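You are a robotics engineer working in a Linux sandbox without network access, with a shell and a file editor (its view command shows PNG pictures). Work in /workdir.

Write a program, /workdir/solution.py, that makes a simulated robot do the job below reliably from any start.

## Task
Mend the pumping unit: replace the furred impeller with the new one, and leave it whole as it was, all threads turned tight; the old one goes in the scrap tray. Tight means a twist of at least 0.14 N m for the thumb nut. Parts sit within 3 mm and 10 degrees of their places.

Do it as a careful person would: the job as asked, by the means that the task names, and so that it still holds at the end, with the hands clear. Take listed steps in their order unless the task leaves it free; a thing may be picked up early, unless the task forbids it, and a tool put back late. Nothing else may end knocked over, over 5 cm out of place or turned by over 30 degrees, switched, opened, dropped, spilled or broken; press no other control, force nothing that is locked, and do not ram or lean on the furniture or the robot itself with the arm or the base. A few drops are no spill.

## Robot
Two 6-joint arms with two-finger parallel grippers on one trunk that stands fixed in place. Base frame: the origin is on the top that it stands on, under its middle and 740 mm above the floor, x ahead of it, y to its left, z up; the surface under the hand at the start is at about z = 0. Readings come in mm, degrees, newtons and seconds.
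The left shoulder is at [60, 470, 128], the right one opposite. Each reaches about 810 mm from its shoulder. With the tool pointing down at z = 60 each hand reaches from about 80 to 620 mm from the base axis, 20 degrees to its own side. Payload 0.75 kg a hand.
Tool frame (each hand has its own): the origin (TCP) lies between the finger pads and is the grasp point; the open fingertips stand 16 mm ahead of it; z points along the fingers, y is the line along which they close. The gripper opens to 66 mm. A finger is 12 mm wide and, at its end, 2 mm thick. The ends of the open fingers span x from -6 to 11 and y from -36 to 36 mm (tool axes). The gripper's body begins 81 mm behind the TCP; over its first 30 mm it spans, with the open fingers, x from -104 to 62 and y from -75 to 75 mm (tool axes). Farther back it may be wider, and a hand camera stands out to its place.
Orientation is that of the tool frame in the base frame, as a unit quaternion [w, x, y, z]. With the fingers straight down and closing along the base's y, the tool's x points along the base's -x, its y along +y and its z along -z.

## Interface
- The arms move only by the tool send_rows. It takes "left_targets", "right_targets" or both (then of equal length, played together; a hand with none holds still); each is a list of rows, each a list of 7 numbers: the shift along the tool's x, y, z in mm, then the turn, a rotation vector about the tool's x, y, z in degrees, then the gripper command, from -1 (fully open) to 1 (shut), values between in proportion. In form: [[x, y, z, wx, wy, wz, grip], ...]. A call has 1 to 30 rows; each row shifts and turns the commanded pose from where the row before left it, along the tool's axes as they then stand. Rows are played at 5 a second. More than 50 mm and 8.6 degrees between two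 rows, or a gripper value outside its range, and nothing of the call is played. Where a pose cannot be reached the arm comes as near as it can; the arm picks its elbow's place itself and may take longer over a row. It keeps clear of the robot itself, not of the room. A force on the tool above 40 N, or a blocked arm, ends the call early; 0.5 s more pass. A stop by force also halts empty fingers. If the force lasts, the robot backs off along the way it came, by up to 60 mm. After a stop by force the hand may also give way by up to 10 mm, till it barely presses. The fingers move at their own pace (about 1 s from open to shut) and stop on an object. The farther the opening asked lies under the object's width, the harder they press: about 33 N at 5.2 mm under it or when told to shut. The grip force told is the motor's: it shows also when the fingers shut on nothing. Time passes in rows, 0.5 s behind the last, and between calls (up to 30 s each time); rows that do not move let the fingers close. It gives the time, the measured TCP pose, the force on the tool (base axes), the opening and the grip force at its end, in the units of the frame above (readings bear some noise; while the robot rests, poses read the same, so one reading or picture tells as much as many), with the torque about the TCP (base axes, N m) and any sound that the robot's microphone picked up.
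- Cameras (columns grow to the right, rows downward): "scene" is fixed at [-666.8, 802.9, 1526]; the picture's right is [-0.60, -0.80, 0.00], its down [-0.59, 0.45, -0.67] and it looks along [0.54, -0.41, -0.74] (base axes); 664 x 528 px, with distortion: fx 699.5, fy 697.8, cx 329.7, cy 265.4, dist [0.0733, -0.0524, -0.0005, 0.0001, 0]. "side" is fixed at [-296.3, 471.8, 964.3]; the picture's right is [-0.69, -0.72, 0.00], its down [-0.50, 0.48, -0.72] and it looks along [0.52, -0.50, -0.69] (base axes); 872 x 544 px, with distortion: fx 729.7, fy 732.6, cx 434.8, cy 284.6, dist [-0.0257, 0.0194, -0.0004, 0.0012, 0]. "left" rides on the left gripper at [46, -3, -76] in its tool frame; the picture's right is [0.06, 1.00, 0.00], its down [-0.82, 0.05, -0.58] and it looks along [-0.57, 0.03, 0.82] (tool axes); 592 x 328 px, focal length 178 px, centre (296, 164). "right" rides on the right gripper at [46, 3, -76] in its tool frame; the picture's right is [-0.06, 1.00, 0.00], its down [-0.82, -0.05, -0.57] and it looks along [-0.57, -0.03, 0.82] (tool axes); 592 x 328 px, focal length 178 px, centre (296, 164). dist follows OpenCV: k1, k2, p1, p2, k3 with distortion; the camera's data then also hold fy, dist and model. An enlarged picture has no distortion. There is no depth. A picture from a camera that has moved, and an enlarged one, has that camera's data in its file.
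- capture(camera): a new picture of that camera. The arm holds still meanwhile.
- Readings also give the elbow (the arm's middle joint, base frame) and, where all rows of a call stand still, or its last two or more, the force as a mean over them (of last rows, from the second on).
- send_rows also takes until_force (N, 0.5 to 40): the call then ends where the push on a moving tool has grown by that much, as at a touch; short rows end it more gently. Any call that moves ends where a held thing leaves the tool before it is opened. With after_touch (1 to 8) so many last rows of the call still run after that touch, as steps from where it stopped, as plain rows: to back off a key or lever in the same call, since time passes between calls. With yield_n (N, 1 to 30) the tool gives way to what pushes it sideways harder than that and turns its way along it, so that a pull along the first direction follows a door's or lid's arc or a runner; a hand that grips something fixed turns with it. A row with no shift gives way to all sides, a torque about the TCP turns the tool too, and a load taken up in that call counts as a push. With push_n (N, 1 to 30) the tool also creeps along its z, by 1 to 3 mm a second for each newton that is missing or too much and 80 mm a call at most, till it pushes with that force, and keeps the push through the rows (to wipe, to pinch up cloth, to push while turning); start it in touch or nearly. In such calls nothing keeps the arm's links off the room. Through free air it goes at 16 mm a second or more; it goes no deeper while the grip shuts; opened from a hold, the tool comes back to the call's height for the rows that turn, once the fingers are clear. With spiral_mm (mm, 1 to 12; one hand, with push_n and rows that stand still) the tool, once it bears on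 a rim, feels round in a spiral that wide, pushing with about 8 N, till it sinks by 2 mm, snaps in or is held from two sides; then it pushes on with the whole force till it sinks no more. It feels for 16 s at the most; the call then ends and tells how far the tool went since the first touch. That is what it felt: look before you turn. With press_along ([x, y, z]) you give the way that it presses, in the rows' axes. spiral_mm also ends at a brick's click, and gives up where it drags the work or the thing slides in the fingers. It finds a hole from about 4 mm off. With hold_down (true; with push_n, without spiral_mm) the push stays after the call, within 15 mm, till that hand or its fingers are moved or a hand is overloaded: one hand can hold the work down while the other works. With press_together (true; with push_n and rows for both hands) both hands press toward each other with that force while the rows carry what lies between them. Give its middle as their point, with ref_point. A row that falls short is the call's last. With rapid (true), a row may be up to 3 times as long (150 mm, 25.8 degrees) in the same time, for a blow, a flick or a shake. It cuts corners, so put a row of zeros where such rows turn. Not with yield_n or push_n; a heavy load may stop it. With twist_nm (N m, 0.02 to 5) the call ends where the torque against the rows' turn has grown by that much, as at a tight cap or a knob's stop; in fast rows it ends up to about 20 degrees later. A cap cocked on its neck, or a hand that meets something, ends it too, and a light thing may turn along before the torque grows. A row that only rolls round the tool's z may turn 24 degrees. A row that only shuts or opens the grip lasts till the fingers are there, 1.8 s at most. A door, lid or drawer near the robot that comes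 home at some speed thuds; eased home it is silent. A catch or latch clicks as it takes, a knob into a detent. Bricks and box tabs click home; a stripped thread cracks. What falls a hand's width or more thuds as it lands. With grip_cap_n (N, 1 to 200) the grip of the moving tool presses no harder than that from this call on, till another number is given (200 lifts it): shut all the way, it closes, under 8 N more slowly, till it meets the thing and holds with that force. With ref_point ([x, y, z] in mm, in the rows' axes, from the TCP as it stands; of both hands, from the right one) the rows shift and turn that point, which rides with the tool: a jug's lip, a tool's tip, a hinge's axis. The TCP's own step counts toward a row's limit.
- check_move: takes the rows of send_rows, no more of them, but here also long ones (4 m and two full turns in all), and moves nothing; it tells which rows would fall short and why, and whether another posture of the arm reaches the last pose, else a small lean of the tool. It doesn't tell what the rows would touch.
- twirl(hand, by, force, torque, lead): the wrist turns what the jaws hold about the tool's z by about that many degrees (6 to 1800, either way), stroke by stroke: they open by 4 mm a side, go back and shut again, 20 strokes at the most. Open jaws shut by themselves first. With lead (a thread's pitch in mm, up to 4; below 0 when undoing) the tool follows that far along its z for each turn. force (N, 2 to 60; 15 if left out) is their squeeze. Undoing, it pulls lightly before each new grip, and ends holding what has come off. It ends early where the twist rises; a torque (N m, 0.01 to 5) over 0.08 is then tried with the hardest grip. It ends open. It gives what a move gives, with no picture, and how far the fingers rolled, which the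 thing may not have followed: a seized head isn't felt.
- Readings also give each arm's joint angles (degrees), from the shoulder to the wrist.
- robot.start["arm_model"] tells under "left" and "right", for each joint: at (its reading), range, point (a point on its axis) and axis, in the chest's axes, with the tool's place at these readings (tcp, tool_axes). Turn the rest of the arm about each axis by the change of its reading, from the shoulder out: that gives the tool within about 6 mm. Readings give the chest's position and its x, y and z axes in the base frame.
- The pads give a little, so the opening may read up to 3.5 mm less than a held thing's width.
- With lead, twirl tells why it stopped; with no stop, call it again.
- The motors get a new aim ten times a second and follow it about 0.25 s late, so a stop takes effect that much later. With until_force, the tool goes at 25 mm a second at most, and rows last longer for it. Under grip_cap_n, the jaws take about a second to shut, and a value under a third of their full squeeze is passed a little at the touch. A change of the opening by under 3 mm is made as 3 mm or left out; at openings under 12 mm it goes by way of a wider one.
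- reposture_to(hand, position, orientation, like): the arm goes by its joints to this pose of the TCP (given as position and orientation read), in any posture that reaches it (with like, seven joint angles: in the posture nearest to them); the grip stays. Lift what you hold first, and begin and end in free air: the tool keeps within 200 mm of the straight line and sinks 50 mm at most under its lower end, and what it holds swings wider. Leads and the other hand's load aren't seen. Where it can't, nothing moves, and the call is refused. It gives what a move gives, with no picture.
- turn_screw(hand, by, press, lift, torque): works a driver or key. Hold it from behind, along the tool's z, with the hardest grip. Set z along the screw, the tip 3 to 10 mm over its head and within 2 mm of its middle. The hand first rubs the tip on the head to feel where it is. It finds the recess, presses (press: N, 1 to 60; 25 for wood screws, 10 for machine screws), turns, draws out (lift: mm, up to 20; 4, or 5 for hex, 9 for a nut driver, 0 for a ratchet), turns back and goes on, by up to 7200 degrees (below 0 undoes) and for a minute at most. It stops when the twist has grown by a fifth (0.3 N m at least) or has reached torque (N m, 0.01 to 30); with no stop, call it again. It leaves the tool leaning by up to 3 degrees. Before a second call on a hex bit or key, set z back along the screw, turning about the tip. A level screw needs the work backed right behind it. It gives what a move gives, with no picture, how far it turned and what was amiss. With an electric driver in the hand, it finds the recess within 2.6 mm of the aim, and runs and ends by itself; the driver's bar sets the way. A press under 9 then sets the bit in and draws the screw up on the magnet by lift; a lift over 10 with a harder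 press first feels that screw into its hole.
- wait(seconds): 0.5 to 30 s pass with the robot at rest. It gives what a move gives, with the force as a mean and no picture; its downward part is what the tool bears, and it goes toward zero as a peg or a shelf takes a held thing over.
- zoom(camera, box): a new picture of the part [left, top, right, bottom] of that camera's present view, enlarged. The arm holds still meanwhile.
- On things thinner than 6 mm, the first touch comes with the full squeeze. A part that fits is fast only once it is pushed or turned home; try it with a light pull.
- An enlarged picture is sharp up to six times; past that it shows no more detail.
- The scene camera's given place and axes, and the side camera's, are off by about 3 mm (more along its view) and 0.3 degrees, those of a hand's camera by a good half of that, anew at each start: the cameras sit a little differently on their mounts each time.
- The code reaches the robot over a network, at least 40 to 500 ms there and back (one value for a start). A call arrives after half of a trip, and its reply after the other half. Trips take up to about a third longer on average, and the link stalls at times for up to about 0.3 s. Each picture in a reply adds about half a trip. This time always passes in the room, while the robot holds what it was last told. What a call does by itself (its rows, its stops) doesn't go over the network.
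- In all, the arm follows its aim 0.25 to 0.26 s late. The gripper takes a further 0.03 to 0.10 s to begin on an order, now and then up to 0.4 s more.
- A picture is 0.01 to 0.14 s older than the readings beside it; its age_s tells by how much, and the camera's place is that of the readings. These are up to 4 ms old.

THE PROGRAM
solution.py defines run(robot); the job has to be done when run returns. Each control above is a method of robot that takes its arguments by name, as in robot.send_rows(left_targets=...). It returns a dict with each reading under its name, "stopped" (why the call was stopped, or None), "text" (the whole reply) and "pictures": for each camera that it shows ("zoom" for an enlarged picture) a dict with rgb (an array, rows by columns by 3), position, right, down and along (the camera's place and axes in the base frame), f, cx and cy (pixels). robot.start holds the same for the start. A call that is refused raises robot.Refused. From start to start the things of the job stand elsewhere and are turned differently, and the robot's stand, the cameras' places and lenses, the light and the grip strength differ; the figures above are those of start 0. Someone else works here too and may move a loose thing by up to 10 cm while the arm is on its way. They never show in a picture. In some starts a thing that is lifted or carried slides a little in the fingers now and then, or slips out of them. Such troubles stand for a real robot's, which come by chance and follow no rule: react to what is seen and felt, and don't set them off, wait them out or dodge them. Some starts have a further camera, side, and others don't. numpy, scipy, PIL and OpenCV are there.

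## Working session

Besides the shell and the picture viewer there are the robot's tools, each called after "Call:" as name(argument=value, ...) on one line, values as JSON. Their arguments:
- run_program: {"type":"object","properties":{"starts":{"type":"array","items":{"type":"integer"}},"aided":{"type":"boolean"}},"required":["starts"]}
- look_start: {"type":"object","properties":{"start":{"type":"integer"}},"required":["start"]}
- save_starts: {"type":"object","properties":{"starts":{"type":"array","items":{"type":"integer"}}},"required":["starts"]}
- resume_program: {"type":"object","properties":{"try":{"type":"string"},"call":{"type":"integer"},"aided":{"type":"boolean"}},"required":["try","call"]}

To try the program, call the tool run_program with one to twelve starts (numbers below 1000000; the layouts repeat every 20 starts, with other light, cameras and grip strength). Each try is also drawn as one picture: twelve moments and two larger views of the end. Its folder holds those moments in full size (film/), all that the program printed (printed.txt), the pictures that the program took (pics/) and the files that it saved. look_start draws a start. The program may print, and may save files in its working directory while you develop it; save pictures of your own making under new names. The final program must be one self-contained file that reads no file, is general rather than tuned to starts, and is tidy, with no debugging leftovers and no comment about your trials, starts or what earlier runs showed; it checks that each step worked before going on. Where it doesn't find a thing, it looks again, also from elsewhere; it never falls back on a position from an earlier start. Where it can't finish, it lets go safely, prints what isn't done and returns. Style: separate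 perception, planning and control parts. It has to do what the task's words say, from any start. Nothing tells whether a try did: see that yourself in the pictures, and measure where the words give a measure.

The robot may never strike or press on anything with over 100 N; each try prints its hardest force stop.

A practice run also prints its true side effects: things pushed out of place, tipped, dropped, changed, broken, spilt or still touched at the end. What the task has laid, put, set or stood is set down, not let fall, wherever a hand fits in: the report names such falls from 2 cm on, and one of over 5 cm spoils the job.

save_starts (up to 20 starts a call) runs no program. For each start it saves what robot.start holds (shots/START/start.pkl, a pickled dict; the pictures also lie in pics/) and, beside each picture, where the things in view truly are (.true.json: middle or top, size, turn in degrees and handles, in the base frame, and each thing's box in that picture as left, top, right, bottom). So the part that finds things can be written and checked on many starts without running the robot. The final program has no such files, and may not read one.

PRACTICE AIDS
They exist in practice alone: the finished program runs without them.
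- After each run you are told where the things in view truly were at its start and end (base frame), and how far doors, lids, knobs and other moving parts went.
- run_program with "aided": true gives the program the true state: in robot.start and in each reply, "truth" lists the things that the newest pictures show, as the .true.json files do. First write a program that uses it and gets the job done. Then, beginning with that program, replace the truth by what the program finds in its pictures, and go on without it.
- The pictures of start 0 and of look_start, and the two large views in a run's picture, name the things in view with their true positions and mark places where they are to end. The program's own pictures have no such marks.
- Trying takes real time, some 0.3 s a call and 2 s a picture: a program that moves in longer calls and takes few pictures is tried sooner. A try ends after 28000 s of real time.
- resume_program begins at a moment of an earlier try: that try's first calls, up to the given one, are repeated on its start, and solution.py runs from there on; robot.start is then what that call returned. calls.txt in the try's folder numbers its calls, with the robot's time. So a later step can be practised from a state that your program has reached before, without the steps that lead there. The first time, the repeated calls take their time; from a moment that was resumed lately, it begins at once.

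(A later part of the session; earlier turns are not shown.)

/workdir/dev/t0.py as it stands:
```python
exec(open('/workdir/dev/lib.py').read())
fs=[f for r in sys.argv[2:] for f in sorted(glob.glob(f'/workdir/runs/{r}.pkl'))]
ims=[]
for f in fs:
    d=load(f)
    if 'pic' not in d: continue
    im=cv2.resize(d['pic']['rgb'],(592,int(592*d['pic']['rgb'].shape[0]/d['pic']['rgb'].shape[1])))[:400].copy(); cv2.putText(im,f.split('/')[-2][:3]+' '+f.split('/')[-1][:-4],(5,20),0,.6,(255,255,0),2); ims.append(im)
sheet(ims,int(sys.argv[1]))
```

```bash
cd /workdir; for r in 012 018 019; do echo "== $r"; cat runs/${r}*/printed.txt | cut -c1-230 | head -50; done
```

```text
== 012
go e [-0.7  0.1 -2.4] [ 0.34  0.   -0.13] t 40.1 p [296.3  97.3 212.6] rot [-0.46  0.    0.57] F [5.0, -7.3, 1.1] T [0.07, 0.08, -0.01] open 65.9 0.0 
go e [-0.2 -0.1 -0.4] [-0.46 -0.23 -0.01] t 43.1 p [296.8  97.1 179.6] rot [-1.26 -0.23  0.69] F [5.2, -9.4, 5.5] T [0.38, 0.11, 0.0] open 65.5 0.1 
trim [0.2 0.1] t 43.1 p [296.8  97.1 179.6] rot [-1.26 -0.23  0.69] F [5.2, -9.4, 5.5] T [0.38, 0.11, 0.0] open 65.5 0.1 
jaw t 47.2 p [296.9  98.6 179.6] rot [-1.03 -0.11  0.92] F [1.7, -1.8, 0.2] T [-0.02, 0.17, -0.01] open 41.0 18.8 
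go e [-0.1 -0.8  3. ] [-0.46 -0.46 -0.24] t 50.2 p [296.9  96.4 203. ] rot [-1.26 -0.46  0.46] F [-3.7, 5.4, -4.4] T [-0.28, -0.04, 0.04] open 41.0 18.7 
go e [-0.1 -1.   0.5] [-0.12 -0.11  0.22] t 52.5 p [296.9  96.2 230.5] rot [-0.92 -0.11  0.92] F [-6.3, 9.6, -5.5] T [-0.27, -0.14, -0.03] open 41.0 18.0 
TRUTH new impeller [187.0, -16.0, 11.0] y-19.0 t0; thumb nut [300.0, 100.0, 169.0] y-90.0 t0; inlet cover [300.0, 97.0, 217.0] y-90.0 t0; strainer [300.0, 260.0, 34.0] y-90.0 t0; furred impeller [300.0, 100.0, 152.0] y-90.0 t0
go e [ 0.8 -0.9  0.8] [-0.12  0.23 -0.36] t 55.9 p [297.8  96.3 260.8] rot [-0.92  0.23  0.34] F [-6.0, 7.6, -6.3] T [-0.11, 0.01, -0.02] open 41.0 18.4 
go e [-0.6  3.4 -0.9] [-0.23 -0.    0.1 ] t 58.8 p [189.4 233.4 259.1] rot [-1.03  0.    0.8 ] F [3.6, -5.0, 3.7] T [0.15, 0.15, -0.03] open 41.0 18.3 
go e [-2.1  1.1  1.9] [0.11 0.12 0.1 ] t 61.9 p [187.9 231.1  51.9] rot [-0.69  0.11  0.8 ] F [0.0, 0.0, 3.2] T [0.23, 0.1, 0.02] open 41.0 18.6 
go e [-0.4 -0.3 10.1] [ 0.11  0.11 -0.36] t 66.2 p [189.6 229.7  25.1] rot [-0.69  0.11  0.34] F [1.0, -1.4, -0.1] T [-0.38, -0.17, 0.01] open 41.0 18.6 stopped in row 16 (left hand): the force on the tool changed by as much as wa
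jaw t 69.0 p [188.6 231.8  25.5] rot [-0.11  0.46  0.34] F [0.3, 0.8, -0.3] T [-0.2, -0.08, 0.01] open 65.9 0.1 
go e [-0.4  0.6  0.7] [-0.11 -0.34  0.22] t 71.1 p [189.6 230.6  80.7] rot [-0.92 -0.34  0.92] F [0.6, -0.9, -5.2] T [-0.15, -0.12, -0.02] open 65.9 0.1 
TRUTH new impeller [187.0, -16.0, 11.0] y-19.0 t0; thumb nut [300.0, 100.0, 169.0] y-90.0 t0; inlet cover [192.0, 225.0, 12.0] y-90.0 t0; strainer [300.0, 260.0, 34.0] y-90.0 t0; furred impeller [300.0, 100.0, 152.0] y-90.0 t0
go e [0.3 2.  2.2] [-0.34 -0.23  0.22] t 74.5 p [190.3 232.  262.2] rot [-1.15 -0.23  0.92] F [-2.7, 4.7, -6.3] T [-0.21, -0.2, -0.02] open 65.9 0.1 
go e [ 1.1 -2.2 -3.7] [0.23 0.12 0.22] t 77.3 p [298.1  95.  256.3] rot [-0.57  0.11  0.92] F [-6.4, 9.3, -6.4] T [-0.24, -0.14, 0.04] open 65.9 0.0 
go e [ 0.1  0.  -1.5] [ 0.34  0.57 -0.25] t 79.4 p [297.1  97.2 213.5] rot [-0.46  0.57  0.46] F [6.4, -9.6, 3.6] T [0.28, 0.1, 0.03] open 65.9 0.1 
trim [-0.1  0. ] t 79.4 p [297.1  97.2 213.5] rot [-0.46  0.57  0.46] F [6.4, -9.6, 3.6] T [0.28, 0.1, 0.03] open 65.9 0.1 
TRUTH new impeller [187.0, -16.0, 11.0] y-19.0 t0; thumb nut [300.0, 100.0, 169.0] y-90.0 t0; inlet cover [192.0, 225.0, 12.0] y-90.0 t0; strainer [300.0, 260.0, 34.0] y-90.0 t0; furred impeller [300.0, 100.0, 152.0] y-90.0 t0
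== 018
jaw t 246.4 p [297.1  99.  197.7] rot [-0.34  0.34  0.57] F [5.6, -6.8, 1.2] T [0.19, 0.19, -0.02] open 25.0 0.1 
go e [ 1.6  0.4 -0.5] [ 0.08 -0.36  0.48] t 249.5 p [301.1  99.2 189.5] rot [-0.82 -0.12 38.17] F [1.7, -3.9, -0.8] T [-0.21, -0.03, -0.02] open 25.0 0.0 
trim [-1.6 -0.4] [0.6 0.6] [0.7 0. ] [ 0.7 -0.1] [0.2 0.7] [-1.3 -0.8] [-0.9 -0.7] [-0.3 -0.5] t 264.1 p [299.2  98.8 190.4] rot [-1.05  0.   37.92] F [0.6, 1.0, -3.3] T [-0.18, -0.04, -0.03] open 25.0 0.0 
go e [-0.9  0.6  0.6] [ 0.04 -0.25  0.22] t 267.2 p [298.6  99.4 171.6] rot [-0.82  0.   37.92] F [0.0, -1.0, 3.3] T [0.21, 0.14, 0.01] open 25.0 0.0 
trim [ 0.9 -0.6] [ 0.7 -0.5] [ 0.2 -0.1] t 271.0 p [299.3  98.9 170.3] rot [-0.82  0.35 37.81] F [-0.1, 0.7, 5.7] T [0.16, 0.22, 0.03] open 24.6 0.0 
jaw t 273.7 p [299.9  98.7 170.3] rot [-1.05  0.23 37.81] F [-0.9, 1.3, 6.8] T [0.11, 0.1, 0.0] open 16.8 32.2 
[299.9  98.7 170.3] [-0.25 -0.11  0.11] [-1.27, 1.33, 3.51] 16.8 None 153.0 -89.0 0
[299.9  98.7 170.3] [-0.18  0.03  0.11] [-5.66, 7.52, -5.87] 16.8 None 153.0 -89.0 0
[299.9  98.7 170.3] [-0.07  0.07 -0.14] [-2.85, 2.68, -1.59] 16.8 None 153.0 -89.0 0
[299.9  98.7 170.4] [-0.07  0.07 -0.14] [-6.52, 8.56, -8.59] 16.8 None 153.0 -89.0 0
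[300.   98.7 170.4] [-0.07  0.07 -0.14] [-4.77, 6.38, -6.42] 16.8 None 153.0 -89.0 0
[300.   98.7 170.4] [-0.07  0.07 -0.14] [-6.0, 7.53, -12.12] 16.8 None 153.0 -89.0 0
[300.   98.6 170.4] [0.   0.22 0.  ] [-5.89, 8.29, -10.28] 16.8 None 153.0 -89.0 0
[299.9  98.5 170.4] [ 0.29 -0.29  0.01] [-3.23, 5.13, -8.01] 16.8 None 153.0 -89.0 1
[300.   98.5 170.5] [ 0.26 -0.18  0.  ] [-5.35, 7.56, -13.02] 16.8 None 153.0 -89.0 0
[300.   98.5 170.5] [ 0.22 -0.07  0.  ] [-2.7, 3.55, -10.45] 16.8 None 153.0 -89.0 0
[300.1  98.6 170.5] [ 0.07 -0.    0.  ] [-0.19, -0.53, -7.51] 16.8 None 153.0 -89.0 0
[300.1  98.6 170.5] [ 0.07 -0.    0.  ] [-6.16, 8.29, -17.36] 16.8 None 153.0 -89.0 0
[300.1  98.6 170.5] [ 0.07 -0.    0.  ] [-2.13, 2.05, -11.87] 16.8 None 153.0 -89.0 0
[300.1  98.6 170.6] [ 0.07 -0.    0.  ] [-4.65, 6.32, -17.96] 16.8 None 153.0 -89.0 0
[300.1  98.6 170.6] [-0.07  0.07  0.  ] [-1.61, 1.49, -15.17] 16.8 None 153.0 -89.0 0
[300.2  98.5 170.8] [-0.07  0.07  0.11] [-4.42, 5.87, -20.15] 16.8 None 153.0 -88.0 0
[300.3  98.6 170.7] [-0.07  0.07  0.11] [1.96, -3.76, -11.8] 16.8 None 153.0 -88.0 0
[300.4  98.6 170.7] [-0.22  0.14  0.11] [-0.68, 0.0, -19.81] 16.8 None 153.0 -88.0 0
[300.3  98.6 170.8] [-0.14 -0.07  0.  ] [2.85, -4.13, -12.67] 16.8 None 153.0 -89.0 0
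[300.3  98.6 171. ] [-0.1  -0.18  0.  ] [-1.22, 2.81, -22.44] 16.8 None 153.0 -89.0 0
[300.5  98.4 171.7] [-0.21 -0.22  0.01] [-2.24, 3.63, -23.8] 16.8 None 154.0 -89.0 0
[300.4  98.6 172.8] [-0.21 -0.22  0.01] [-3.78, 6.25, -26.17] 16.8 None 155.0 -88.0 0
[300.4  98.6 176.1] [ 0.04 -0.26 -0.14] [-3.68, 7.42, -26.62] 16.8 None 158.0 -88.0 0
[300.3  98.6 176.9] [-0.07 -0.29 -0.14] [-3.23, 6.59, -26.97] 16.8 None 159.0 -88.0 0
[300.4  98.7 179.6] [-0.18  0.03  0.11] [-4.4, 7.51, -27.31] 16.8 None 162.0 -88.0 0
[300.6  98.4 181.9] [-0.25 -0.11  0.11] [-0.26, 2.6, -24.75] 16.8 None 164.0 -88.0 0
[300.3  98.1 197.1] [-1.58 -1.17  0.12] [-0.23, 3.03, -22.26] 16.8 None 179.0 -87.0 2
[299.1  96.9 221.3] [-3.64 -2.24  0.06] [-1.9, 2.58, -5.06] 16.8 None 203.0 -87.0 3
go e [0.7 0.1 0.2] [ 0.   -0.15  0.11] t 327.8 p [300.2  98.9 230.2] rot [-0.82  0.12 37.81] F [-5.1, 8.2, -4.5] T [-0.28, -0.14, 0.01] open 16.8 31.8 
TRUTH new impeller [187.0, -16.0, 11.0] y-19.0 t0; thumb nut [120.0, 203.0, 7.0] y-109.0 t0; inlet cover [192.0, 225.0, 12.0] y-90.0 t0; strainer [300.0, 260.0, 34.0] y-90.0 t0; furred impeller [300.0, 100.0, 212.0] y-86.0 t3
go e [0.5 0.7 0.6] [-0.43  0.07 -0.25] t 330.4 p [300.   99.5 250.6] rot [-1.17  0.47 37.45] F [-5.8, 9.0, -5.6] T [-0.21, -0.22, 0.02] open 16.8 32.3 
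go e [-0.4  0.3  0.9] [-0.1  -0.18 -0.14] t 333.1 p [199.6 200.3 250.9] rot [-0.93  0.12 37.56] F [4.3, -7.6, 3.7] T [0.22, 0.15, -0.04] open 16.8 31.5 
== 019
go e [ 0.   1.2 -0.4] [ 0.23 -0.46  0.22] t 336.2 p [130.  111.2 249.6] rot [-0.57 -0.46  0.92] F [-0.3, 5.9, -3.5] T [-0.03, 0.06, 0.04] open 16.8 31.9 
go e [-0.8 -0.6  0.2] [ 0.34 -0.12 -0.47] t 339.3 p [129.2 109.4  50.2] rot [-0.46 -0.11  0.23] F [1.2, -1.5, 3.4] T [0.28, 0.03, -0.07] open 16.8 31.4 
go e [-0.4 -0.9 14.1] [ 0.11  0.34 -0.13] t 343.0 p [129.6 109.1  29.1] rot [-0.69  0.34  0.57] F [0.7, -1.9, 0.2] T [-0.28, -0.18, -0.04] open 16.4 31.7 stopped in row 14 (left hand): the force on the tool changed by as much as w
jaw t 345.7 p [129.8 110.5  28.9] rot [-0.46  0.23  0.57] F [0.7, -1.7, 0.2] T [-0.27, -0.01, -0.03] open 36.7 0.1 
go e [ 0.2  0.  -1.8] [ 0.46 -0.11 -0.01] t 347.9 p [130.2 110.   88.2] rot [-0.34 -0.11  0.69] F [0.3, 0.0, -5.4] T [-0.27, 0.03, 0.02] open 36.7 0.2 
TRUTH new impeller [187.0, -16.0, 11.0] y-19.0 t0; thumb nut [120.0, 203.0, 7.0] y-109.0 t0; inlet cover [192.0, 225.0, 12.0] y-90.0 t0; strainer [300.0, 260.0, 34.0] y-90.0 t0; furred impeller [131.0, 112.0, 11.0] y-122.0 t0
go e [ 0.9 -0.3  1.2] [-0.11  0.15  0.47] t 351.0 p [130.9  59.7 121.2] rot [ -0.92   0.   -17.83] F [-1.6, 8.2, -1.1] T [-0.24, -0.16, -0.01] open 36.7 0.1 
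go e [-2.1 -0.6 -1. ] [-0.14 -0.07  0.24] t 353.4 p [184.9 -16.6 119. ] rot [ -0.92  -0.23 -18.06] F [-2.7, 11.9, -2.2] T [-0.28, -0.01, 0.02] open 36.7 0.0 
TRUTH new impeller [187.0, -16.0, 11.0] y-19.0 t0; thumb nut [120.0, 203.0, 7.0] y-109.0 t0; inlet cover [192.0, 225.0, 12.0] y-90.0 t0; strainer [300.0, 260.0, 34.0] y-90.0 t0; furred impeller [131.0, 112.0, 11.0] y-122.0 t0
go e [-0.8 -1.4  1.5] [ 0.23  0.09 -0.23] t 356.7 p [186.2 -18.4  61.5] rot [ -0.58   0.   -18.53] F [0.6, -1.3, 3.9] T [0.24, 0.1, 0.0] open 36.7 0.1 
trim [0.8 1.4] [ 0.3 -0.8] [-0.3 -0.2] t 360.4 p [187.3 -16.8  59.1] rot [ -0.35   0.12 -18.53] F [0.1, -2.9, 2.9] T [0.29, 0.08, 0.0] open 36.7 0.1 
go e [0.4 1.6 1.1] [ 0.25  0.21 -0.23] t 364.2 p [187.4 -15.4  30.1] rot [ -0.58   0.12 -18.53] F [-0.2, 1.0, 2.8] T [0.26, 0.04, -0.02] open 36.7 0.1 
trim [-0.4 -1.6] [-0.7 -0.7] [-0.7 -0.7] [-0.7  0.3] [-0.6  0.3] [-0.6  0.3] [ 0.6 -0.4] [ 0.7 -0.4] t 378.9 p [186.3 -16.7  29.8] rot [ -0.81  -0.23 -18.75] F [-0.8, 3.0, 4.1] T [-0.03, -0.06, 0.01] open 36.3 0.0 
jaw t 382.3 p [186.6 -17.2  29.4] rot [ -1.04  -0.35 -18.75] F [1.0, -3.8, 6.4] T [0.31, -0.12, -0.02] open 16.8 31.3 
TRUTH new impeller [186.0, -14.0, 11.0] y-19.0 t0; inlet cover [192.0, 225.0, 12.0] y-90.0 t0; strainer [300.0, 260.0, 34.0] y-90.0 t0; furred impeller [131.0, 112.0, 11.0] y-122.0 t0
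go e [ 0.2 -2.8  7.8] [-0.97 -0.17  0.24] t 386.0 p [187.2 -19.8  67.8] rot [ -1.73  -0.46 -18.06] F [1.7, -8.4, -1.3] T [0.21, -0.03, 0.0] open 16.8 32.1 
go e [ 1.3 -0.1  0.8] [ 0.08 -0.11 -0.  ] t 388.9 p [188.3 -17.1 230.8] rot [ -0.69  -0.23 -18.3 ] F [-3.7, 15.1, -6.8] T [-0.25, -0.03, -0.04] open 16.8 31.6 
TRUTH new impeller [187.0, -15.0, 212.0] y-18.0 t0; inlet cover [192.0, 225.0, 12.0] y-90.0 t0; strainer [300.0, 260.0, 34.0] y-90.0 t0; furred impeller [131.0, 112.0, 11.0] y-122.0 t0
go e [ 0.3 -0.1 -1.5] [-0.24  0.69 -0.02] t 392.3 p [300.   98.6 228.5] rot [-1.03  0.69  0.69] F [6.7, -11.0, 4.7] T [0.32, 0.1, -0.02] open 16.8 32.0 
go e [ 0.9  1.8 -2.4] [ 0.34  0.46 -0.02] t 394.9 p [300.6 100.5 205.6] rot [-0.46  0.46  0.69] F [6.7, -10.0, 3.1] T [0.16, 0.23, -0.02] open 16.8 31.8 
trim [-0.9 -1.8] [0.2 0.1] t 396.8 p [299.5  98.6 205.4] rot [-0.8   0.11  0.69] F [6.7, -7.8, 2.7] T [0.18, 0.21, -0.02] open 16.8 31.8 
TRUTH new impeller [298.0, 100.0, 188.0] y1.0 t1; inlet cover [192.0, 225.0, 12.0] y-90.0 t0; strainer [300.0, 260.0, 34.0] y-90.0 t0; furred impeller [131.0, 112.0, 11.0] y-122.0 t0
```

```bash
cd /workdir; for r in 015 020 021 023 024 025 026; do echo "== $r"; cat runs/${r}*/printed.txt | cut -c1-200 | sed 's/rot \[[^]]*\]//' | head -42; done | cut -c1-190 | head -190
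```

```text
== 015
go e [-0.9  0.5  1.6] [-0.38 -0.29  0.09] t 213.7 p [296.1  99.  251.6]  F [-5.5, 8.5, -6.4] T [-0.24, -0.13, 0.0] open 20.3 22.9 
go e [ 1.7 -0.3  1.4] [-0.23  0.23 -0.13] t 218.8 p [298.7  98.2 251.4]  F [-0.3, -0.1, 1.4] T [0.11, 0.12, -0.03] open 20.3 22.7 
go e [-2.   3.6 -1.8] [-0.11 -0.34 -0.01] t 222.5 p [118.  203.6 248.2]  F [2.5, -7.3, 3.5] T [0.16, 0.09, -0.01] open 20.3 23.2 
go e [0.7 0.7 3. ] [ 0.46 -0.23 -0.01] t 225.5 p [120.7 200.7  43. ]  F [-0.1, -0.7, 4.0] T [0.26, 0.11, 0.01] open 20.3 23.4 
go e [1.1 0.1 9.4] [ 0.11  0.11 -0.13] t 229.4 p [121.1 200.1  17.4]  F [0.5, -3.5, -0.8] T [-0.27, 0.0, -0.02] open 20.3 22.8 stopped in row 15 (left hand): the force on the to
jaw t 232.0 p [121.2 206.4  17.8]  F [0.4, 6.8, 14.5] T [0.08, 0.07, -0.05] open 34.3 0.1 
go e [  1.4 -10.6  14.8] [-3.55 -0.71  0.57] t 234.0 p [121.4 189.4  74.8]  F [2.1, -1.2, -5.8] T [-0.29, -0.11, -0.11] open 36.3 0.0 
TRUTH new impeller [187.0, -16.0, 11.0] y-19.0 t0; thumb nut [120.0, 203.0, 7.0] y-109.0 t0; inlet cover [192.0, 225.0, 12.0] y-90.0 t0; strainer [300.0, 260.0, 34.0] y-90.0 t0; furred impel
go e [ 0.2  1.6 -0.4] [-0.46 -0.    0.1 ] t 237.5 p [120.2 201.6 249.6]  F [0.4, 2.5, -3.4] T [-0.28, 0.01, -0.03] open 36.3 0.1 
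go e [ 1.  -0.4 -0.5] [-0.24  0.69 -0.13] t 240.5 p [298.   98.1 249.5]  F [-6.8, 8.4, -5.4] T [-0.24, -0.12, 0.04] open 36.3 0.0 
go e [ 0.2  0.2 -2.7] [ 0.45  0.46 -0.13] t 242.6 p [297.2  98.7 197.3]  F [5.8, -9.4, 3.2] T [0.19, 0.2, -0.03] open 36.3 0.1 
trim [-0.2 -0.2] t 242.6 p [297.2  98.7 197.3]  F [5.8, -9.4, 3.2] T [0.19, 0.2, -0.03] open 36.3 0.1 
go e [ 0.3 -0.4  2.8] [-0.23 -0.   -0.13] t 247.2 p [297.3  98.1 170.8]  F [3.9, -5.4, 2.7] T [0.24, 0.18, -0.03] open 36.3 0.1 
trim [-0.3  0.4] [-0.1 -0.1] t 249.1 p [297.1  98.6 170.3]  F [7.0, -10.7, 5.2] T [0.24, 0.12, -0.04] open 35.9 0.1 
jaw t 253.0 p [296.7  98.9 170.5]  F [0.3, -2.0, 0.3] T [-0.28, -0.13, -0.08] open 17.2 18.1 
go e [ 0.   0.  -3.9] [ 0.23  0.12 -0.  ] t 255.5 p [296.7  98.9 170.6]  F [-3.3, 4.5, -15.0] T [-0.4, -0.14, 0.04] open 17.2 18.1 
TRUTH new impeller [187.0, -16.0, 11.0] y-19.0 t0; thumb nut [120.0, 203.0, 7.0] y-109.0 t0; inlet cover [192.0, 225.0, 12.0] y-90.0 t0; strainer [300.0, 260.0, 34.0] y-90.0 t0; furred impel
go e [ 0.  -0.1 -4.1] [ 0.11  0.12 -0.  ] t 258.4 p [296.7  98.8 170.5]  F [-1.7, 2.8, -0.2] T [-0.41, -0.26, -0.03] open 17.2 17.9 
TRUTH new impeller [187.0, -16.0, 11.0] y-19.0 t0; thumb nut [120.0, 203.0, 7.0] y-109.0 t0; inlet cover [192.0, 225.0, 12.0] y-90.0 t0; strainer [300.0, 260.0, 34.0] y-90.0 t0; furred impel
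go e [ 0.1 -0.1 -3.8] [ 0.69  0.35 -0.  ] t 261.2 p [296.8  98.7 170.7]  F [-3.8, 5.2, -12.5] T [-0.36, -0.2, 0.03] open 17.2 18.0 
TRUTH new impeller [187.0, -16.0, 11.0] y-19.0 t0; thumb nut [120.0, 203.0, 7.0] y-109.0 t0; inlet cover [192.0, 225.0, 12.0] y-90.0 t0; strainer [300.0, 260.0, 34.0] y-90.0 t0; furred impel
go e [ 0.   0.  -4.1] [ 0.11  0.12 -0.  ] t 264.1 p [296.8  98.7 170.6]  F [-4.1, 3.3, -0.8] T [-0.36, -0.25, -0.01] open 17.2 17.4 
TRUTH new impeller [187.0, -16.0, 11.0] y-19.0 t0; thumb nut [120.0, 203.0, 7.0] y-109.0 t0; inlet cover [192.0, 225.0, 12.0] y-90.0 t0; strainer [300.0, 260.0, 34.0] y-90.0 t0; furred impel
go e [ 0.1 -0.2 -3.9] [ 0.68  0.46 -0.  ] t 267.0 p [296.9  98.5 170.7]  F [-5.6, 7.3, -10.6] T [-0.36, -0.19, 0.02] open 17.2 18.3 
TRUTH new impeller [187.0, -16.0, 11.0] y-19.0 t0; thumb nut [120.0, 203.0, 7.0] y-109.0 t0; inlet cover [192.0, 225.0, 12.0] y-90.0 t0; strainer [300.0, 260.0, 34.0] y-90.0 t0; furred impel
go e [  0.4   0.8 -17.1] [ 1.71  0.93 -0.02] t 270.1 p [297.4  99.3 192.9]  F [3.6, -5.5, 3.5] T [0.19, 0.19, -0.05] open 0.0 9.0 stopped in row 7 (left hand): the held thing left 
go e [ 0.2 -2.2 -0.6] [-0.12 -0.   -0.01] t 272.6 p [297.2  96.3 249.4]  F [-1.4, 3.6, -5.3] T [-0.22, -0.2, -0.01] open 0.0 9.7 
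Traceback (most recent call last):
  File "solution.py", line 192, in run
    a.go([X,Y,250],R); a.go([200,-40,250],R)
                       ~~~~^^^^^^^^^^^^^^^^^
  File "solution.py", line 155, in go
    s.play(qs,**k); s.show(f'go e {s.p-p} {rv(s.R@R.T)}')
    ~~~~~~^^^^^^^^
  File "solution.py", line 146, in play
    s.send(out+[[0,0,0,0,0,0,s.grip]]*hold,**k)
    ~~~~~~^^^^^^^^^^^^^^^^^^^^^^^^^^^^^^^^^^^^^
  File "solution.py", line 27, in send
== 020
go e [-0.4  0.2  1.1] [-0.12 -0.11 -0.04] t 399.0 p [300.8  98.9 199.1]  F [3.1, -4.3, 1.7] T [0.02, 0.07, 0.04] open 16.8 31.9 
trim [ 0.4 -0.2] [ 0.3 -0.2] t 400.9 p [300.9  98.9 199.2]  F [-0.7, -1.4, 0.3] T [-0.03, 0.04, 0.03] open 16.8 32.4 
TRUTH new impeller [299.0, 100.0, 181.0] y-1.0 t0; thumb nut [120.0, 203.0, 7.0] y-109.0 t0; inlet cover [192.0, 225.0, 12.0] y-90.0 t0; strainer [300.0, 260.0, 34.0] y-90.0 t0; furred impel
go e [-0.5  1.  -2.2] [-0.   -0.11  0.3 ] t 404.0 p [300.7  99.7 189.8]  F [2.6, -2.8, 3.3] T [0.22, 0.16, -0.02] open 16.8 32.2 
    [2.65, -2.84, 3.39] [299.0, 101.0, 172.0] 0.0 0
go e [0.3 0.2 1.7] [ 0.23 -0.11 -0.04] t 406.1 p [301.5  98.9 187.7]  F [-2.3, 3.9, 3.5] T [0.02, 0.03, 0.04] open 16.8 32.2 
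    [-2.35, 4.56, 3.66] [300.0, 100.0, 170.0] 0.0 0
go e [ 0.6 -0.3  4.1] [-0.35 -0.11  0.07] t 408.5 p [301.8  98.4 184.1]  F [3.2, -6.1, 9.2] T [0.27, 0.19, 0.03] open 16.8 32.2 
    [3.93, -5.92, 10.43] [300.0, 100.0, 166.0] 0.0 1
go e [0.3 0.2 9.1] [-1.26 -0.79 -0.27] t 411.2 p [301.5  98.9 184.1]  F [4.6, -4.7, 9.3] T [0.26, 0.25, 0.03] open 16.8 31.9 
    [4.03, -5.28, 9.36] [300.0, 100.0, 166.0] -1.0 1
go e [ 0.3  0.1 13.9] [-1.27 -1.02 -0.15] t 414.4 p [301.5  98.8 183.9]  F [-0.6, 4.0, 9.3] T [0.26, 0.04, 0.0] open 16.8 32.3 
    [-1.15, 3.1, 9.63] [300.0, 100.0, 166.0] 0.0 1
go e [ 0.2  0.4 17.6] [-2.18 -1.36  0.08] t 417.9 p [301.4  99.1 183.6]  F [2.4, -0.3, 13.6] T [0.46, 0.27, 0.02] open 16.8 31.5 
    [1.93, -0.64, 13.1] [300.0, 100.0, 166.0] 0.0 2
go e [ 0.1  0.4 21.5] [-2.18 -1.7   0.31] t 421.7 p [301.3  99.1 183.5]  F [-1.0, 2.7, 11.0] T [0.4, 0.37, 0.01] open 16.8 31.9 
    [-0.54, 2.75, 11.19] [300.0, 100.0, 166.0] 0.0 2
go e [ 0.2  0.4 25. ] [-2.53 -1.59 -0.15] t 426.0 p [301.4  99.1 183. ]  F [-3.5, 7.3, 13.1] T [0.4, 0.34, 0.02] open 16.8 32.5 
    [-3.76, 7.05, 13.14] [300.0, 100.0, 165.0] 0.0 3
TRUTH new impeller [300.0, 100.0, 165.0] y0.0 t3; thumb nut [120.0, 203.0, 7.0] y-109.0 t0; inlet cover [192.0, 225.0, 12.0] y-90.0 t0; strainer [300.0, 260.0, 34.0] y-90.0 t0; furred impell
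== 021
push10 t 411.3 p [301.9  98.4 182.1]  F [3.8, -5.7, 12.7] T [0.33, 0.15, 0.03] open 16.8 31.9 
    left joints allow a turn about the tool's z of: [230.0, -120.0] [300.0, 100.0, 164.0] 0.0 1
push15 t 414.1 p [301.8  98.6 176.1]  F [3.3, -3.4, 15.8] T [0.34, 0.22, -0.02] open 16.8 31.4 
    left joints allow a turn about the tool's z of: [230.0, -120.0] [300.0, 100.0, 158.0] 0.0 1
push20 t 416.9 p [301.6  98.9 170.6]  F [0.7, -0.1, 24.0] T [0.63, 0.36, 0.03] open 16.8 32.3 
    left joints allow a turn about the tool's z of: [230.0, -120.0] [300.0, 100.0, 153.0] 0.0 2
push25 t 419.7 p [301.5  99.1 170.6]  F [-0.6, 1.8, 30.3] T [0.77, 0.41, 0.05] open 16.8 31.9 
    left joints allow a turn about the tool's z of: [230.0, -120.0] [300.0, 100.0, 153.0] 0.0 2
push30 t 422.5 p [301.4  99.2 170.7]  F [-1.2, 3.5, 31.8] T [0.88, 0.42, 0.03] open 16.8 32.6 
    left joints allow a turn about the tool's z of: [230.0, -120.0] [300.0, 100.0, 153.0] 0.0 3
TRUTH new impeller [300.0, 100.0, 153.0] y0.0 t3; thumb nut [120.0, 203.0, 7.0] y-109.0 t0; inlet cover [192.0, 225.0, 12.0] y-90.0 t0; strainer [300.0, 260.0, 34.0] y-90.0 t0; furred impell
== 023
go e [ 0.3  0.6 -0.5] [ 0.11 -0.34 -0.12] t 498.8 p [304.5  99.6 192.5]  F [3.3, -5.3, 3.2] T [0.19, 0.2, 0.04] open 20.3 24.3 
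([300.0, 101.0, 182.0], -109.0, 0, [175.0, 188.0])
push t 501.2 p [303.9  98.6 185.3]  F [1.7, -3.5, 4.4] T [0.14, 0.18, -0.02] open 20.3 23.8 
([300.0, 100.0, 174.0], -109.0, 0, [168.0, 181.0])
push t 503.6 p [303.8  98.6 185.2]  F [2.8, -5.3, 12.9] T [0.38, 0.3, -0.01] open 20.3 24.1 
([300.0, 100.0, 174.0], -109.0, 0, [168.0, 181.0])
jaw t 507.8 p [303.9  98.6 185.2]  F [2.1, -1.8, 1.1] T [0.2, 0.19, -0.03] open 33.1 0.3 
([300.0, 100.0, 174.0], -109.0, 0, [168.0, 181.0])
back t 509.8 p [304.7 100.1 182.4]  F [-0.1, -1.1, 2.6] T [0.15, 0.14, -0.01] open 33.1 0.2 
go e [ 1.2  0.9 -1.9] [0.3  0.2  0.16] t 511.8 p [301.   99.6 182.6]  F [1.2, -2.2, -1.0] T [-0.23, -0.08, -0.01] open 33.1 0.1 
trim [-1.2 -0.9] [0.3 0.1] t 513.6 p [299.5  98.6 182.9]  F [0.1, 0.4, -2.6] T [-0.19, -0.06, 0.01] open 33.1 0.2 
([300.0, 100.0, 174.0], -109.0, 0, [168.0, 181.0])
jaw t 517.0 p [299.2  98.4 183.4]  F [3.6, -5.8, 0.4] T [0.01, 0.08, -0.02] open 20.3 24.9 
turn t 521.1 p [299.6  98.7 182.1]  F [4.7, -5.7, 9.0] T [0.26, 0.25, 0.08] open 20.3 24.8 
-159.7 left joints allow a turn about the tool's z of: [10.0, -330.0] ([300.0, 100.0, 174.0], -72.0, 0, [167.0, 180.0])
jaw t 529.9 p [299.5  99.2 181.9]  F [-3.0, 4.9, 0.5] T [-0.27, -0.09, -0.04] open 20.7 23.6 
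turn t 534.3 p [299.2  99.  180.6]  F [2.4, -1.8, 7.6] T [0.24, 0.28, 0.08] open 20.3 22.4 
-159.6 left joints allow a turn about the tool's z of: [10.0, -330.0] ([300.0, 100.0, 173.0], -36.0, 0, [166.0, 179.0])
jaw t 542.6 p [299.5  98.7 179. ]  F [-1.4, 1.8, 0.9] T [-0.16, -0.06, 0.02] open 20.3 23.4 
turn t 546.6 p [299.7  98.7 177.6]  F [1.1, -2.5, 6.1] T [0.19, 0.14, 0.05] open 20.3 22.3 
-159.9 left joints allow a turn about the tool's z of: [10.0, -330.0] ([300.0, 100.0, 172.0], 0.0, 0, [166.0, 179.0])
jaw t 554.6 p [299.4  99.1 175.5]  F [-2.9, 5.7, -0.4] T [-0.26, -0.1, 0.01] open 20.3 23.1 
turn t 558.7 p [299.3  99.  174.2]  F [0.2, -1.4, 12.6] T [0.23, 0.23, 0.06] open 20.3 22.4 
-159.7 left joints allow a turn about the tool's z of: [10.0, -330.0] ([300.0, 100.0, 171.0], 36.0, 0, [165.0, 178.0])
jaw t 570.3 p [300.7  95.6 169.8]  F [5.2, -2.1, -3.3] T [-0.18, -0.11, -1.42] open 26.9 20.0 
turn t 571.9 p [296.2  96.7 169.2]  F [-1.6, 3.2, -5.7] T [-0.31, -0.09, 0.33] open 19.1 21.8 stopped in row 4 (left hand): the torque grew by the amount asked; the comman
-94.8 left joints allow a turn about the tool's z of: [80.0, -270.0] | stops so far: 1 | stopped in row 4 (left hand): the torque grew by the amount asked; the commanded pose is now the meas
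== 024
go e [ 0.1 -0.8  1.4] [-0.47 -0.31  0.  ] t 515.6 p [299.9  97.9 185.9]  F [-4.3, 6.2, -3.6] T [-0.2, -0.2, 0.04] open 33.1 0.0 
trim [-0.1  0.8] [-0.3  0.9] t 519.4 p [299.4  98.9 186.3]  F [-3.5, 4.6, -2.0] T [-0.24, -0.08, -0.02] open 33.1 0.1 
jaw t 522.3 p [299.6  98.8 186.3]  F [-1.0, 2.4, 1.2] T [-0.09, 0.0, 0.02] open 20.3 24.6 
turn t 526.4 p [299.6  98.4 185.8]  F [0.2, -0.4, 2.8] T [0.03, -0.04, 0.05] open 20.3 24.3 
-159.6 ([300.0, 100.0, 174.0], -71.0, 0, [167.0, 180.0])
go e [-0.2  0.2 -1.8] [-0.02  0.08  0.57] t 533.3 p [299.6  98.9 182. ]  F [2.4, -2.8, 4.0] T [0.17, 0.15, 0.0] open 33.1 0.0 
trim [ 0.2 -0.2] t 533.3 p [299.6  98.9 182. ]  F [2.4, -2.8, 4.0] T [0.17, 0.15, 0.0] open 33.1 0.0 
jaw t 536.4 p [299.4  99.9 181.9]  F [-4.0, 8.0, 0.3] T [-0.15, -0.31, 0.0] open 20.7 24.1 
turn t 541.2 p [298.9  99.1 181.2]  F [1.6, -0.2, 3.4] T [0.14, 0.01, 0.03] open 20.3 22.8 
-159.5 ([300.0, 100.0, 173.0], -33.0, 0, [166.0, 179.0])
go e [ 0.1  0.1 -0.9] [0.21 0.19 0.82] t 548.0 p [299.9  98.8 182.2]  F [-0.7, -0.6, -1.1] T [0.13, 0.16, 0.04] open 33.1 0.1 
trim [-0.1 -0.1] t 548.0 p [299.9  98.8 182.2]  F [-0.7, -0.6, -1.1] T [0.13, 0.16, 0.04] open 33.1 0.1 
jaw t 551.0 p [299.6  98.5 182.5]  F [2.2, -4.8, 0.5] T [0.28, 0.21, 0.01] open 20.7 23.9 
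turn t 555.1 p [299.6  98.6 182.1]  F [-1.7, 1.8, 0.9] T [0.14, -0.05, 0.06] open 20.7 23.8 
-159.7 ([300.0, 100.0, 172.0], 8.0, 0, [166.0, 179.0])
go e [ 0.2 -0.6 -0.5] [ 0.08 -0.15  0.65] t 561.9 p [300.   98.1 181.9]  F [5.6, -7.4, 3.2] T [0.27, 0.12, 0.0] open 32.8 0.0 
trim [-0.2  0.6] t 561.9 p [300.   98.1 181.9]  F [5.6, -7.4, 3.2] T [0.27, 0.12, 0.0] open 32.8 0.0 
jaw t 564.8 p [299.7  98.  181.9]  F [6.4, -6.8, 0.2] T [0.19, 0.28, -0.03] open 21.1 23.1 
turn t 569.2 p [300.   98.2 181.4]  F [4.6, -6.3, -0.3] T [0.29, 0.0, 0.06] open 21.1 23.5 
-159.9 ([300.0, 100.0, 171.0], 48.0, 0, [165.0, 178.0])
go e [-0.9 -0.1  0.9] [-0.09 -0.01  0.16] t 576.2 p [298.9  98.6 182.6]  F [-1.3, 1.5, -0.8] T [0.13, 0.13, 0.02] open 32.8 0.0 
trim [0.9 0.1] [-0.2  0. ] t 578.0 p [300.   98.7 183.1]  F [-3.4, 5.4, -2.9] T [-0.02, 0.07, 0.04] open 32.8 0.0 
jaw t 580.9 p [299.9  97.8 183.2]  F [-5.9, 7.7, -0.9] T [-0.29, -0.18, 0.0] open 21.1 23.8 
turn t 585.0 p [300.1  98.1 182.4]  F [1.0, -2.3, 4.2] T [0.35, 0.11, 0.05] open 21.1 24.0 
-159.8 ([300.0, 100.0, 171.0], 89.0, 0, [164.0, 177.0])
go e [-0.2  0.4 -1.6] [0.07 0.02 0.98] t 592.2 p [299.6  99.1 179.4]  F [1.7, -2.8, 0.8] T [0.14, 0.18, 0.01] open 33.1 0.1 
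trim [ 0.2 -0.4] t 592.2 p [299.6  99.1 179.4]  F [1.7, -2.8, 0.8] T [0.14, 0.18, 0.01] open 33.1 0.1 
jaw t 595.2 p [299.6  99.1 179.2]  F [1.6, -2.2, 2.5] T [0.07, 0.14, -0.01] open 21.1 23.6 
turn t 599.6 p [299.3  98.8 178.6]  F [0.4, -1.6, 2.5] T [0.22, -0.06, 0.03] open 20.7 23.9 
-159.9 ([300.0, 100.0, 170.0], 130.0, 0, [163.0, 177.0])
go e [ 0.4 -0.6  0.1] [-0.11  0.16  0.73] t 606.6 p [300.2  98.1 180.6]  F [-0.8, 1.6, -1.6] T [0.13, 0.02, 0.0] open 32.8 0.1 
trim [-0.4  0.6] [-0.4  0.6] t 610.2 p [300.3  98.  182.1]  F [-0.1, 0.0, -2.0] T [-0.22, -0.01, -0.04] open 32.8 0.1 
jaw t 613.2 p [299.9  97.8 182. ]  F [2.0, -3.5, -0.3] T [0.13, 0.06, 0.03] open 20.3 23.8 
turn t 616.6 p [305.2 104.2 181.8]  F [1.1, 7.9, 0.6] T [-0.24, -0.13, -0.18] open 18.7 18.6 stopped in row 13 (left hand): the torque grew by the amount asked; the comman
-77.0 ([300.0, 100.0, 170.0], -99.0, 0, [163.0, 176.0])
-76.5 [0.1, -0.11, 0.15] -0.14982988864812807 ([300.0, 100.0, 170.0], -99.0, 0, [163.0, 176.0]) -1.0 0]
-78.5 [0.16, -0.05, 0.19] -0.1893756967516577 ([300.0, 100.0, 170.0], -99.0, 0, [163.0, 176.0]) -1.0 0]
-81.3 [0.25, 0.11, -0.04] 0.04142237593183237 ([300.0, 100.0, 170.0], -100.0, 0, [163.0, 176.0]) -1.0 0]
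-83.3 [0.14, 0.06, -0.06] 0.060980453278120954 ([300.0, 100.0, 170.0], -99.0, 0, [163.0, 176.0]) -1.0 0]
-85.1 [0.25, 0.11, -0.01] 0.011844168504250657 ([300.0, 100.0, 170.0], -99.0, 0, [163.0, 176.0]) -1.0 0]
-86.9 [0.21, 0.12, 0.02] -0.018254149381941837 ([300.0, 100.0, 170.0], -99.0, 0, [163.0, 176.0]) -1.0 0]
-89.3 [0.17, 0.05, 0.04] -0.03841387045236428 ([300.0, 100.0, 170.0], -99.0, 0, [163.0, 176.0]) -1.0 0]
== 025
turn t 616.6 p [299.6  99.4 181.6]  F [-0.1, 0.4, 0.2] T [0.11, 0.18, 0.07] open 20.3 23.1 
-22.7 [299.7  99.4 181.6] [0.25, 0.27, 0.04] 20.3 23.0 -48.0 -1.0 
-25.5 [299.7  99.4 181.6] [0.28, 0.15, 0.05] 20.3 23.1 -51.0 -1.0 
-29.0 [299.7  99.4 181.6] [-0.2, -0.22, 0.05] 20.3 23.0 -55.0 -1.0 
-31.8 [299.8  99.4 181.6] [0.13, -0.01, 0.06] 20.3 23.1 -57.0 -1.0 
-34.6 [299.8  99.4 181.6] [0.09, -0.01, 0.05] 20.3 22.9 -60.0 -1.0 
-37.8 [299.9  99.4 181.6] [-0.26, -0.27, 0.03] 20.3 23.3 -63.0 -1.0 
-40.6 [299.9  99.4 181.6] [0.3, 0.16, 0.0] 20.3 22.9 -66.0 -1.0 
-43.5 [300.   99.4 181.6] [-0.18, 0.04, 0.08] 20.3 23.4 -69.0 -1.0 
-47.0 [300.   99.3 181.6] [-0.28, -0.2, 0.05] 20.3 23.1 -72.0 -1.0 
-49.8 [300.1  99.3 181.6] [0.27, 0.17, 0.06] 20.3 23.1 -75.0 -1.0 
-52.8 [300.1  99.3 181.6] [-0.12, -0.12, 0.05] 20.3 22.9 -78.0 -1.0 
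-55.9 [300.1  99.3 181.6] [-0.14, -0.14, 0.05] 20.3 23.1 -81.0 -1.0 
-58.5 [300.1  99.3 181.6] [-0.15, -0.01, 0.09] 20.3 23.3 -83.0 -1.0 
-61.3 [300.1  99.3 181.7] [-0.16, -0.13, 0.11] 20.3 22.8 -85.0 -1.0 
-64.1 [300.1  99.2 181.7] [-0.16, -0.05, 0.13] 20.3 22.4 -87.0 -1.0 
-67.2 [300.1  99.2 181.7] [-0.2, -0.06, 0.18] 20.3 22.9 -89.0 -1.0 
-70.2 [300.2  99.2 181.8] [-0.29, -0.18, 0.22] 20.3 22.8 -91.0 -1.0 
-73.2 [300.3  99.3 181.7] [-0.13, -0.23, 0.24] 20.3 22.7 -92.0 -1.0 
-76.0 [300.4  99.4 181.7] [0.29, 0.21, 0.23] 20.3 23.3 -94.0 -2.0 
-78.9 [300.6  99.5 181.7] [-0.02, 0.01, 0.27] 20.3 23.4 -95.0 -2.0 
-81.9 [301.1 100.1 181.7] [-0.22, -0.14, 0.23] 20.3 23.8 -95.0 -2.0 
-85.0 [301.6 100.3 181.7] [0.07, -0.12, 0.25] 20.7 24.1 -96.0 -2.0 
-88.2 [301.9 100.2 181.8] [0.11, -0.08, 0.21] 20.7 24.6 -96.0 -2.0 
-91.9 [302.6 100.4 181.7] [0.01, -0.15, 0.08] 20.3 22.7 -96.0 -2.0 
-95.0 [303.3 100.3 181.5] [0.21, 0.04, 0.09] 20.3 22.6 -96.0 -2.0 
-97.8 [303.8 100.3 181.5] [0.19, 0.02, 0.13] 19.9 22.0 -96.0 -2.0 
== 026
jaw t 645.2 p [300.   99.3 182.1]  F [0.4, 0.4, -1.8] T [-0.21, -0.07, 0.03] open 33.1 0.1 
go e [ 0.9 -1.3  0.2] [-0.22 -0.35 -0.25] t 647.7 p [301.4  97.4 200.2]  F [-3.7, 5.7, -4.4] T [-0.27, -0.11, 0.01] open 33.1 0.0 
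go e [-0.2  0.5  3.1] [-0.23 -0.   -0.13] t 653.8 p [300.3  99.2 253.1]  F [0.8, -0.7, 1.8] T [0.21, 0.16, -0.02] open 33.1 0.1 
jaw t 656.7 p [300.3  99.2 252.8]  F [-0.7, -1.1, 2.0] T [0.08, 0.15, -0.01] open 65.9 0.1 
go e [-1.  -1.1 -1.6] [-0.23 -0.35 -0.12] t 659.5 p [191.  221.9 248.4]  F [3.6, -6.1, 2.7] T [-0.06, 0.01, -0.04] open 65.9 0.1 
go e [-0.2  0.9  3.1] [ 0.11 -0.23  0.1 ] t 662.4 p [191.8 223.9  83.1]  F [-0.2, -0.2, 2.9] T [0.22, 0.15, 0.03] open 65.9 0.1 
go e [-1.   2.9 -0.7] [0.34 0.35 0.1 ] t 666.2 p [191.  225.9  25.3]  F [-0.1, -1.7, 4.4] T [0.26, 0.08, -0.03] open 65.9 0.1 
trim [ 1.5 -2.6] [ 0.2 -1.2] [ 0.1 -0.5] t 669.8 p [192.4 223.8  24.5]  F [-0.9, 1.5, 5.6] T [0.14, 0.15, 0.02] open 65.9 0.0 
jaw t 672.8 p [193.2 222.7  25.5]  F [-0.1, 2.8, 8.9] T [-0.02, 0.1, -0.03] open 57.3 22.1 
go e [-1.   1.2  0.6] [-1.03 -0.46  0.33] t 676.1 p [191.  224.2 250.6]  F [-0.8, 0.5, -4.2] T [-0.22, -0.16, 0.06] open 57.3 21.3 
go e [ 2.1 -0.8 -0.6] [0.23 0.23 0.33] t 679.0 p [302.6  97.9 249.4]  F [-6.4, 8.2, -6.5] T [-0.23, -0.13, 0.01] open 57.3 21.9 
go e [ 1.   0.8 -2.9] [ 0.68  0.46 -0.13] t 681.0 p [301.5  99.5 197.1]  F [6.9, -10.1, 3.3] T [0.21, 0.19, 0.03] open 57.3 22.2 
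trim [-1.  -0.8] [-1.  -0.8] [ 0.2 -0.1] t 684.7 p [300.3  98.8 197.4]  F [5.2, -6.4, 1.6] T [0.13, 0.17, 0.04] open 57.3 22.5 
TRUTH new impeller [300.0, 100.0, 153.0] y-1.0 t0; thumb nut [300.0, 100.0, 170.0] y-92.0 t0; inlet cover [300.0, 93.0, 188.0] y-92.0 t11; strainer [300.0, 260.0, 34.0] y-90.0 t0; furred imp
```

```bash
cd /workdir; python3 dev/t0.py 3 '012*/c[013]*' '018*/f4' '019*/g[26]z' '022*/i3' '026*/k[14]' '020*/h1' '015*/e5' '017*/f2'
```

```text
(no output)
```

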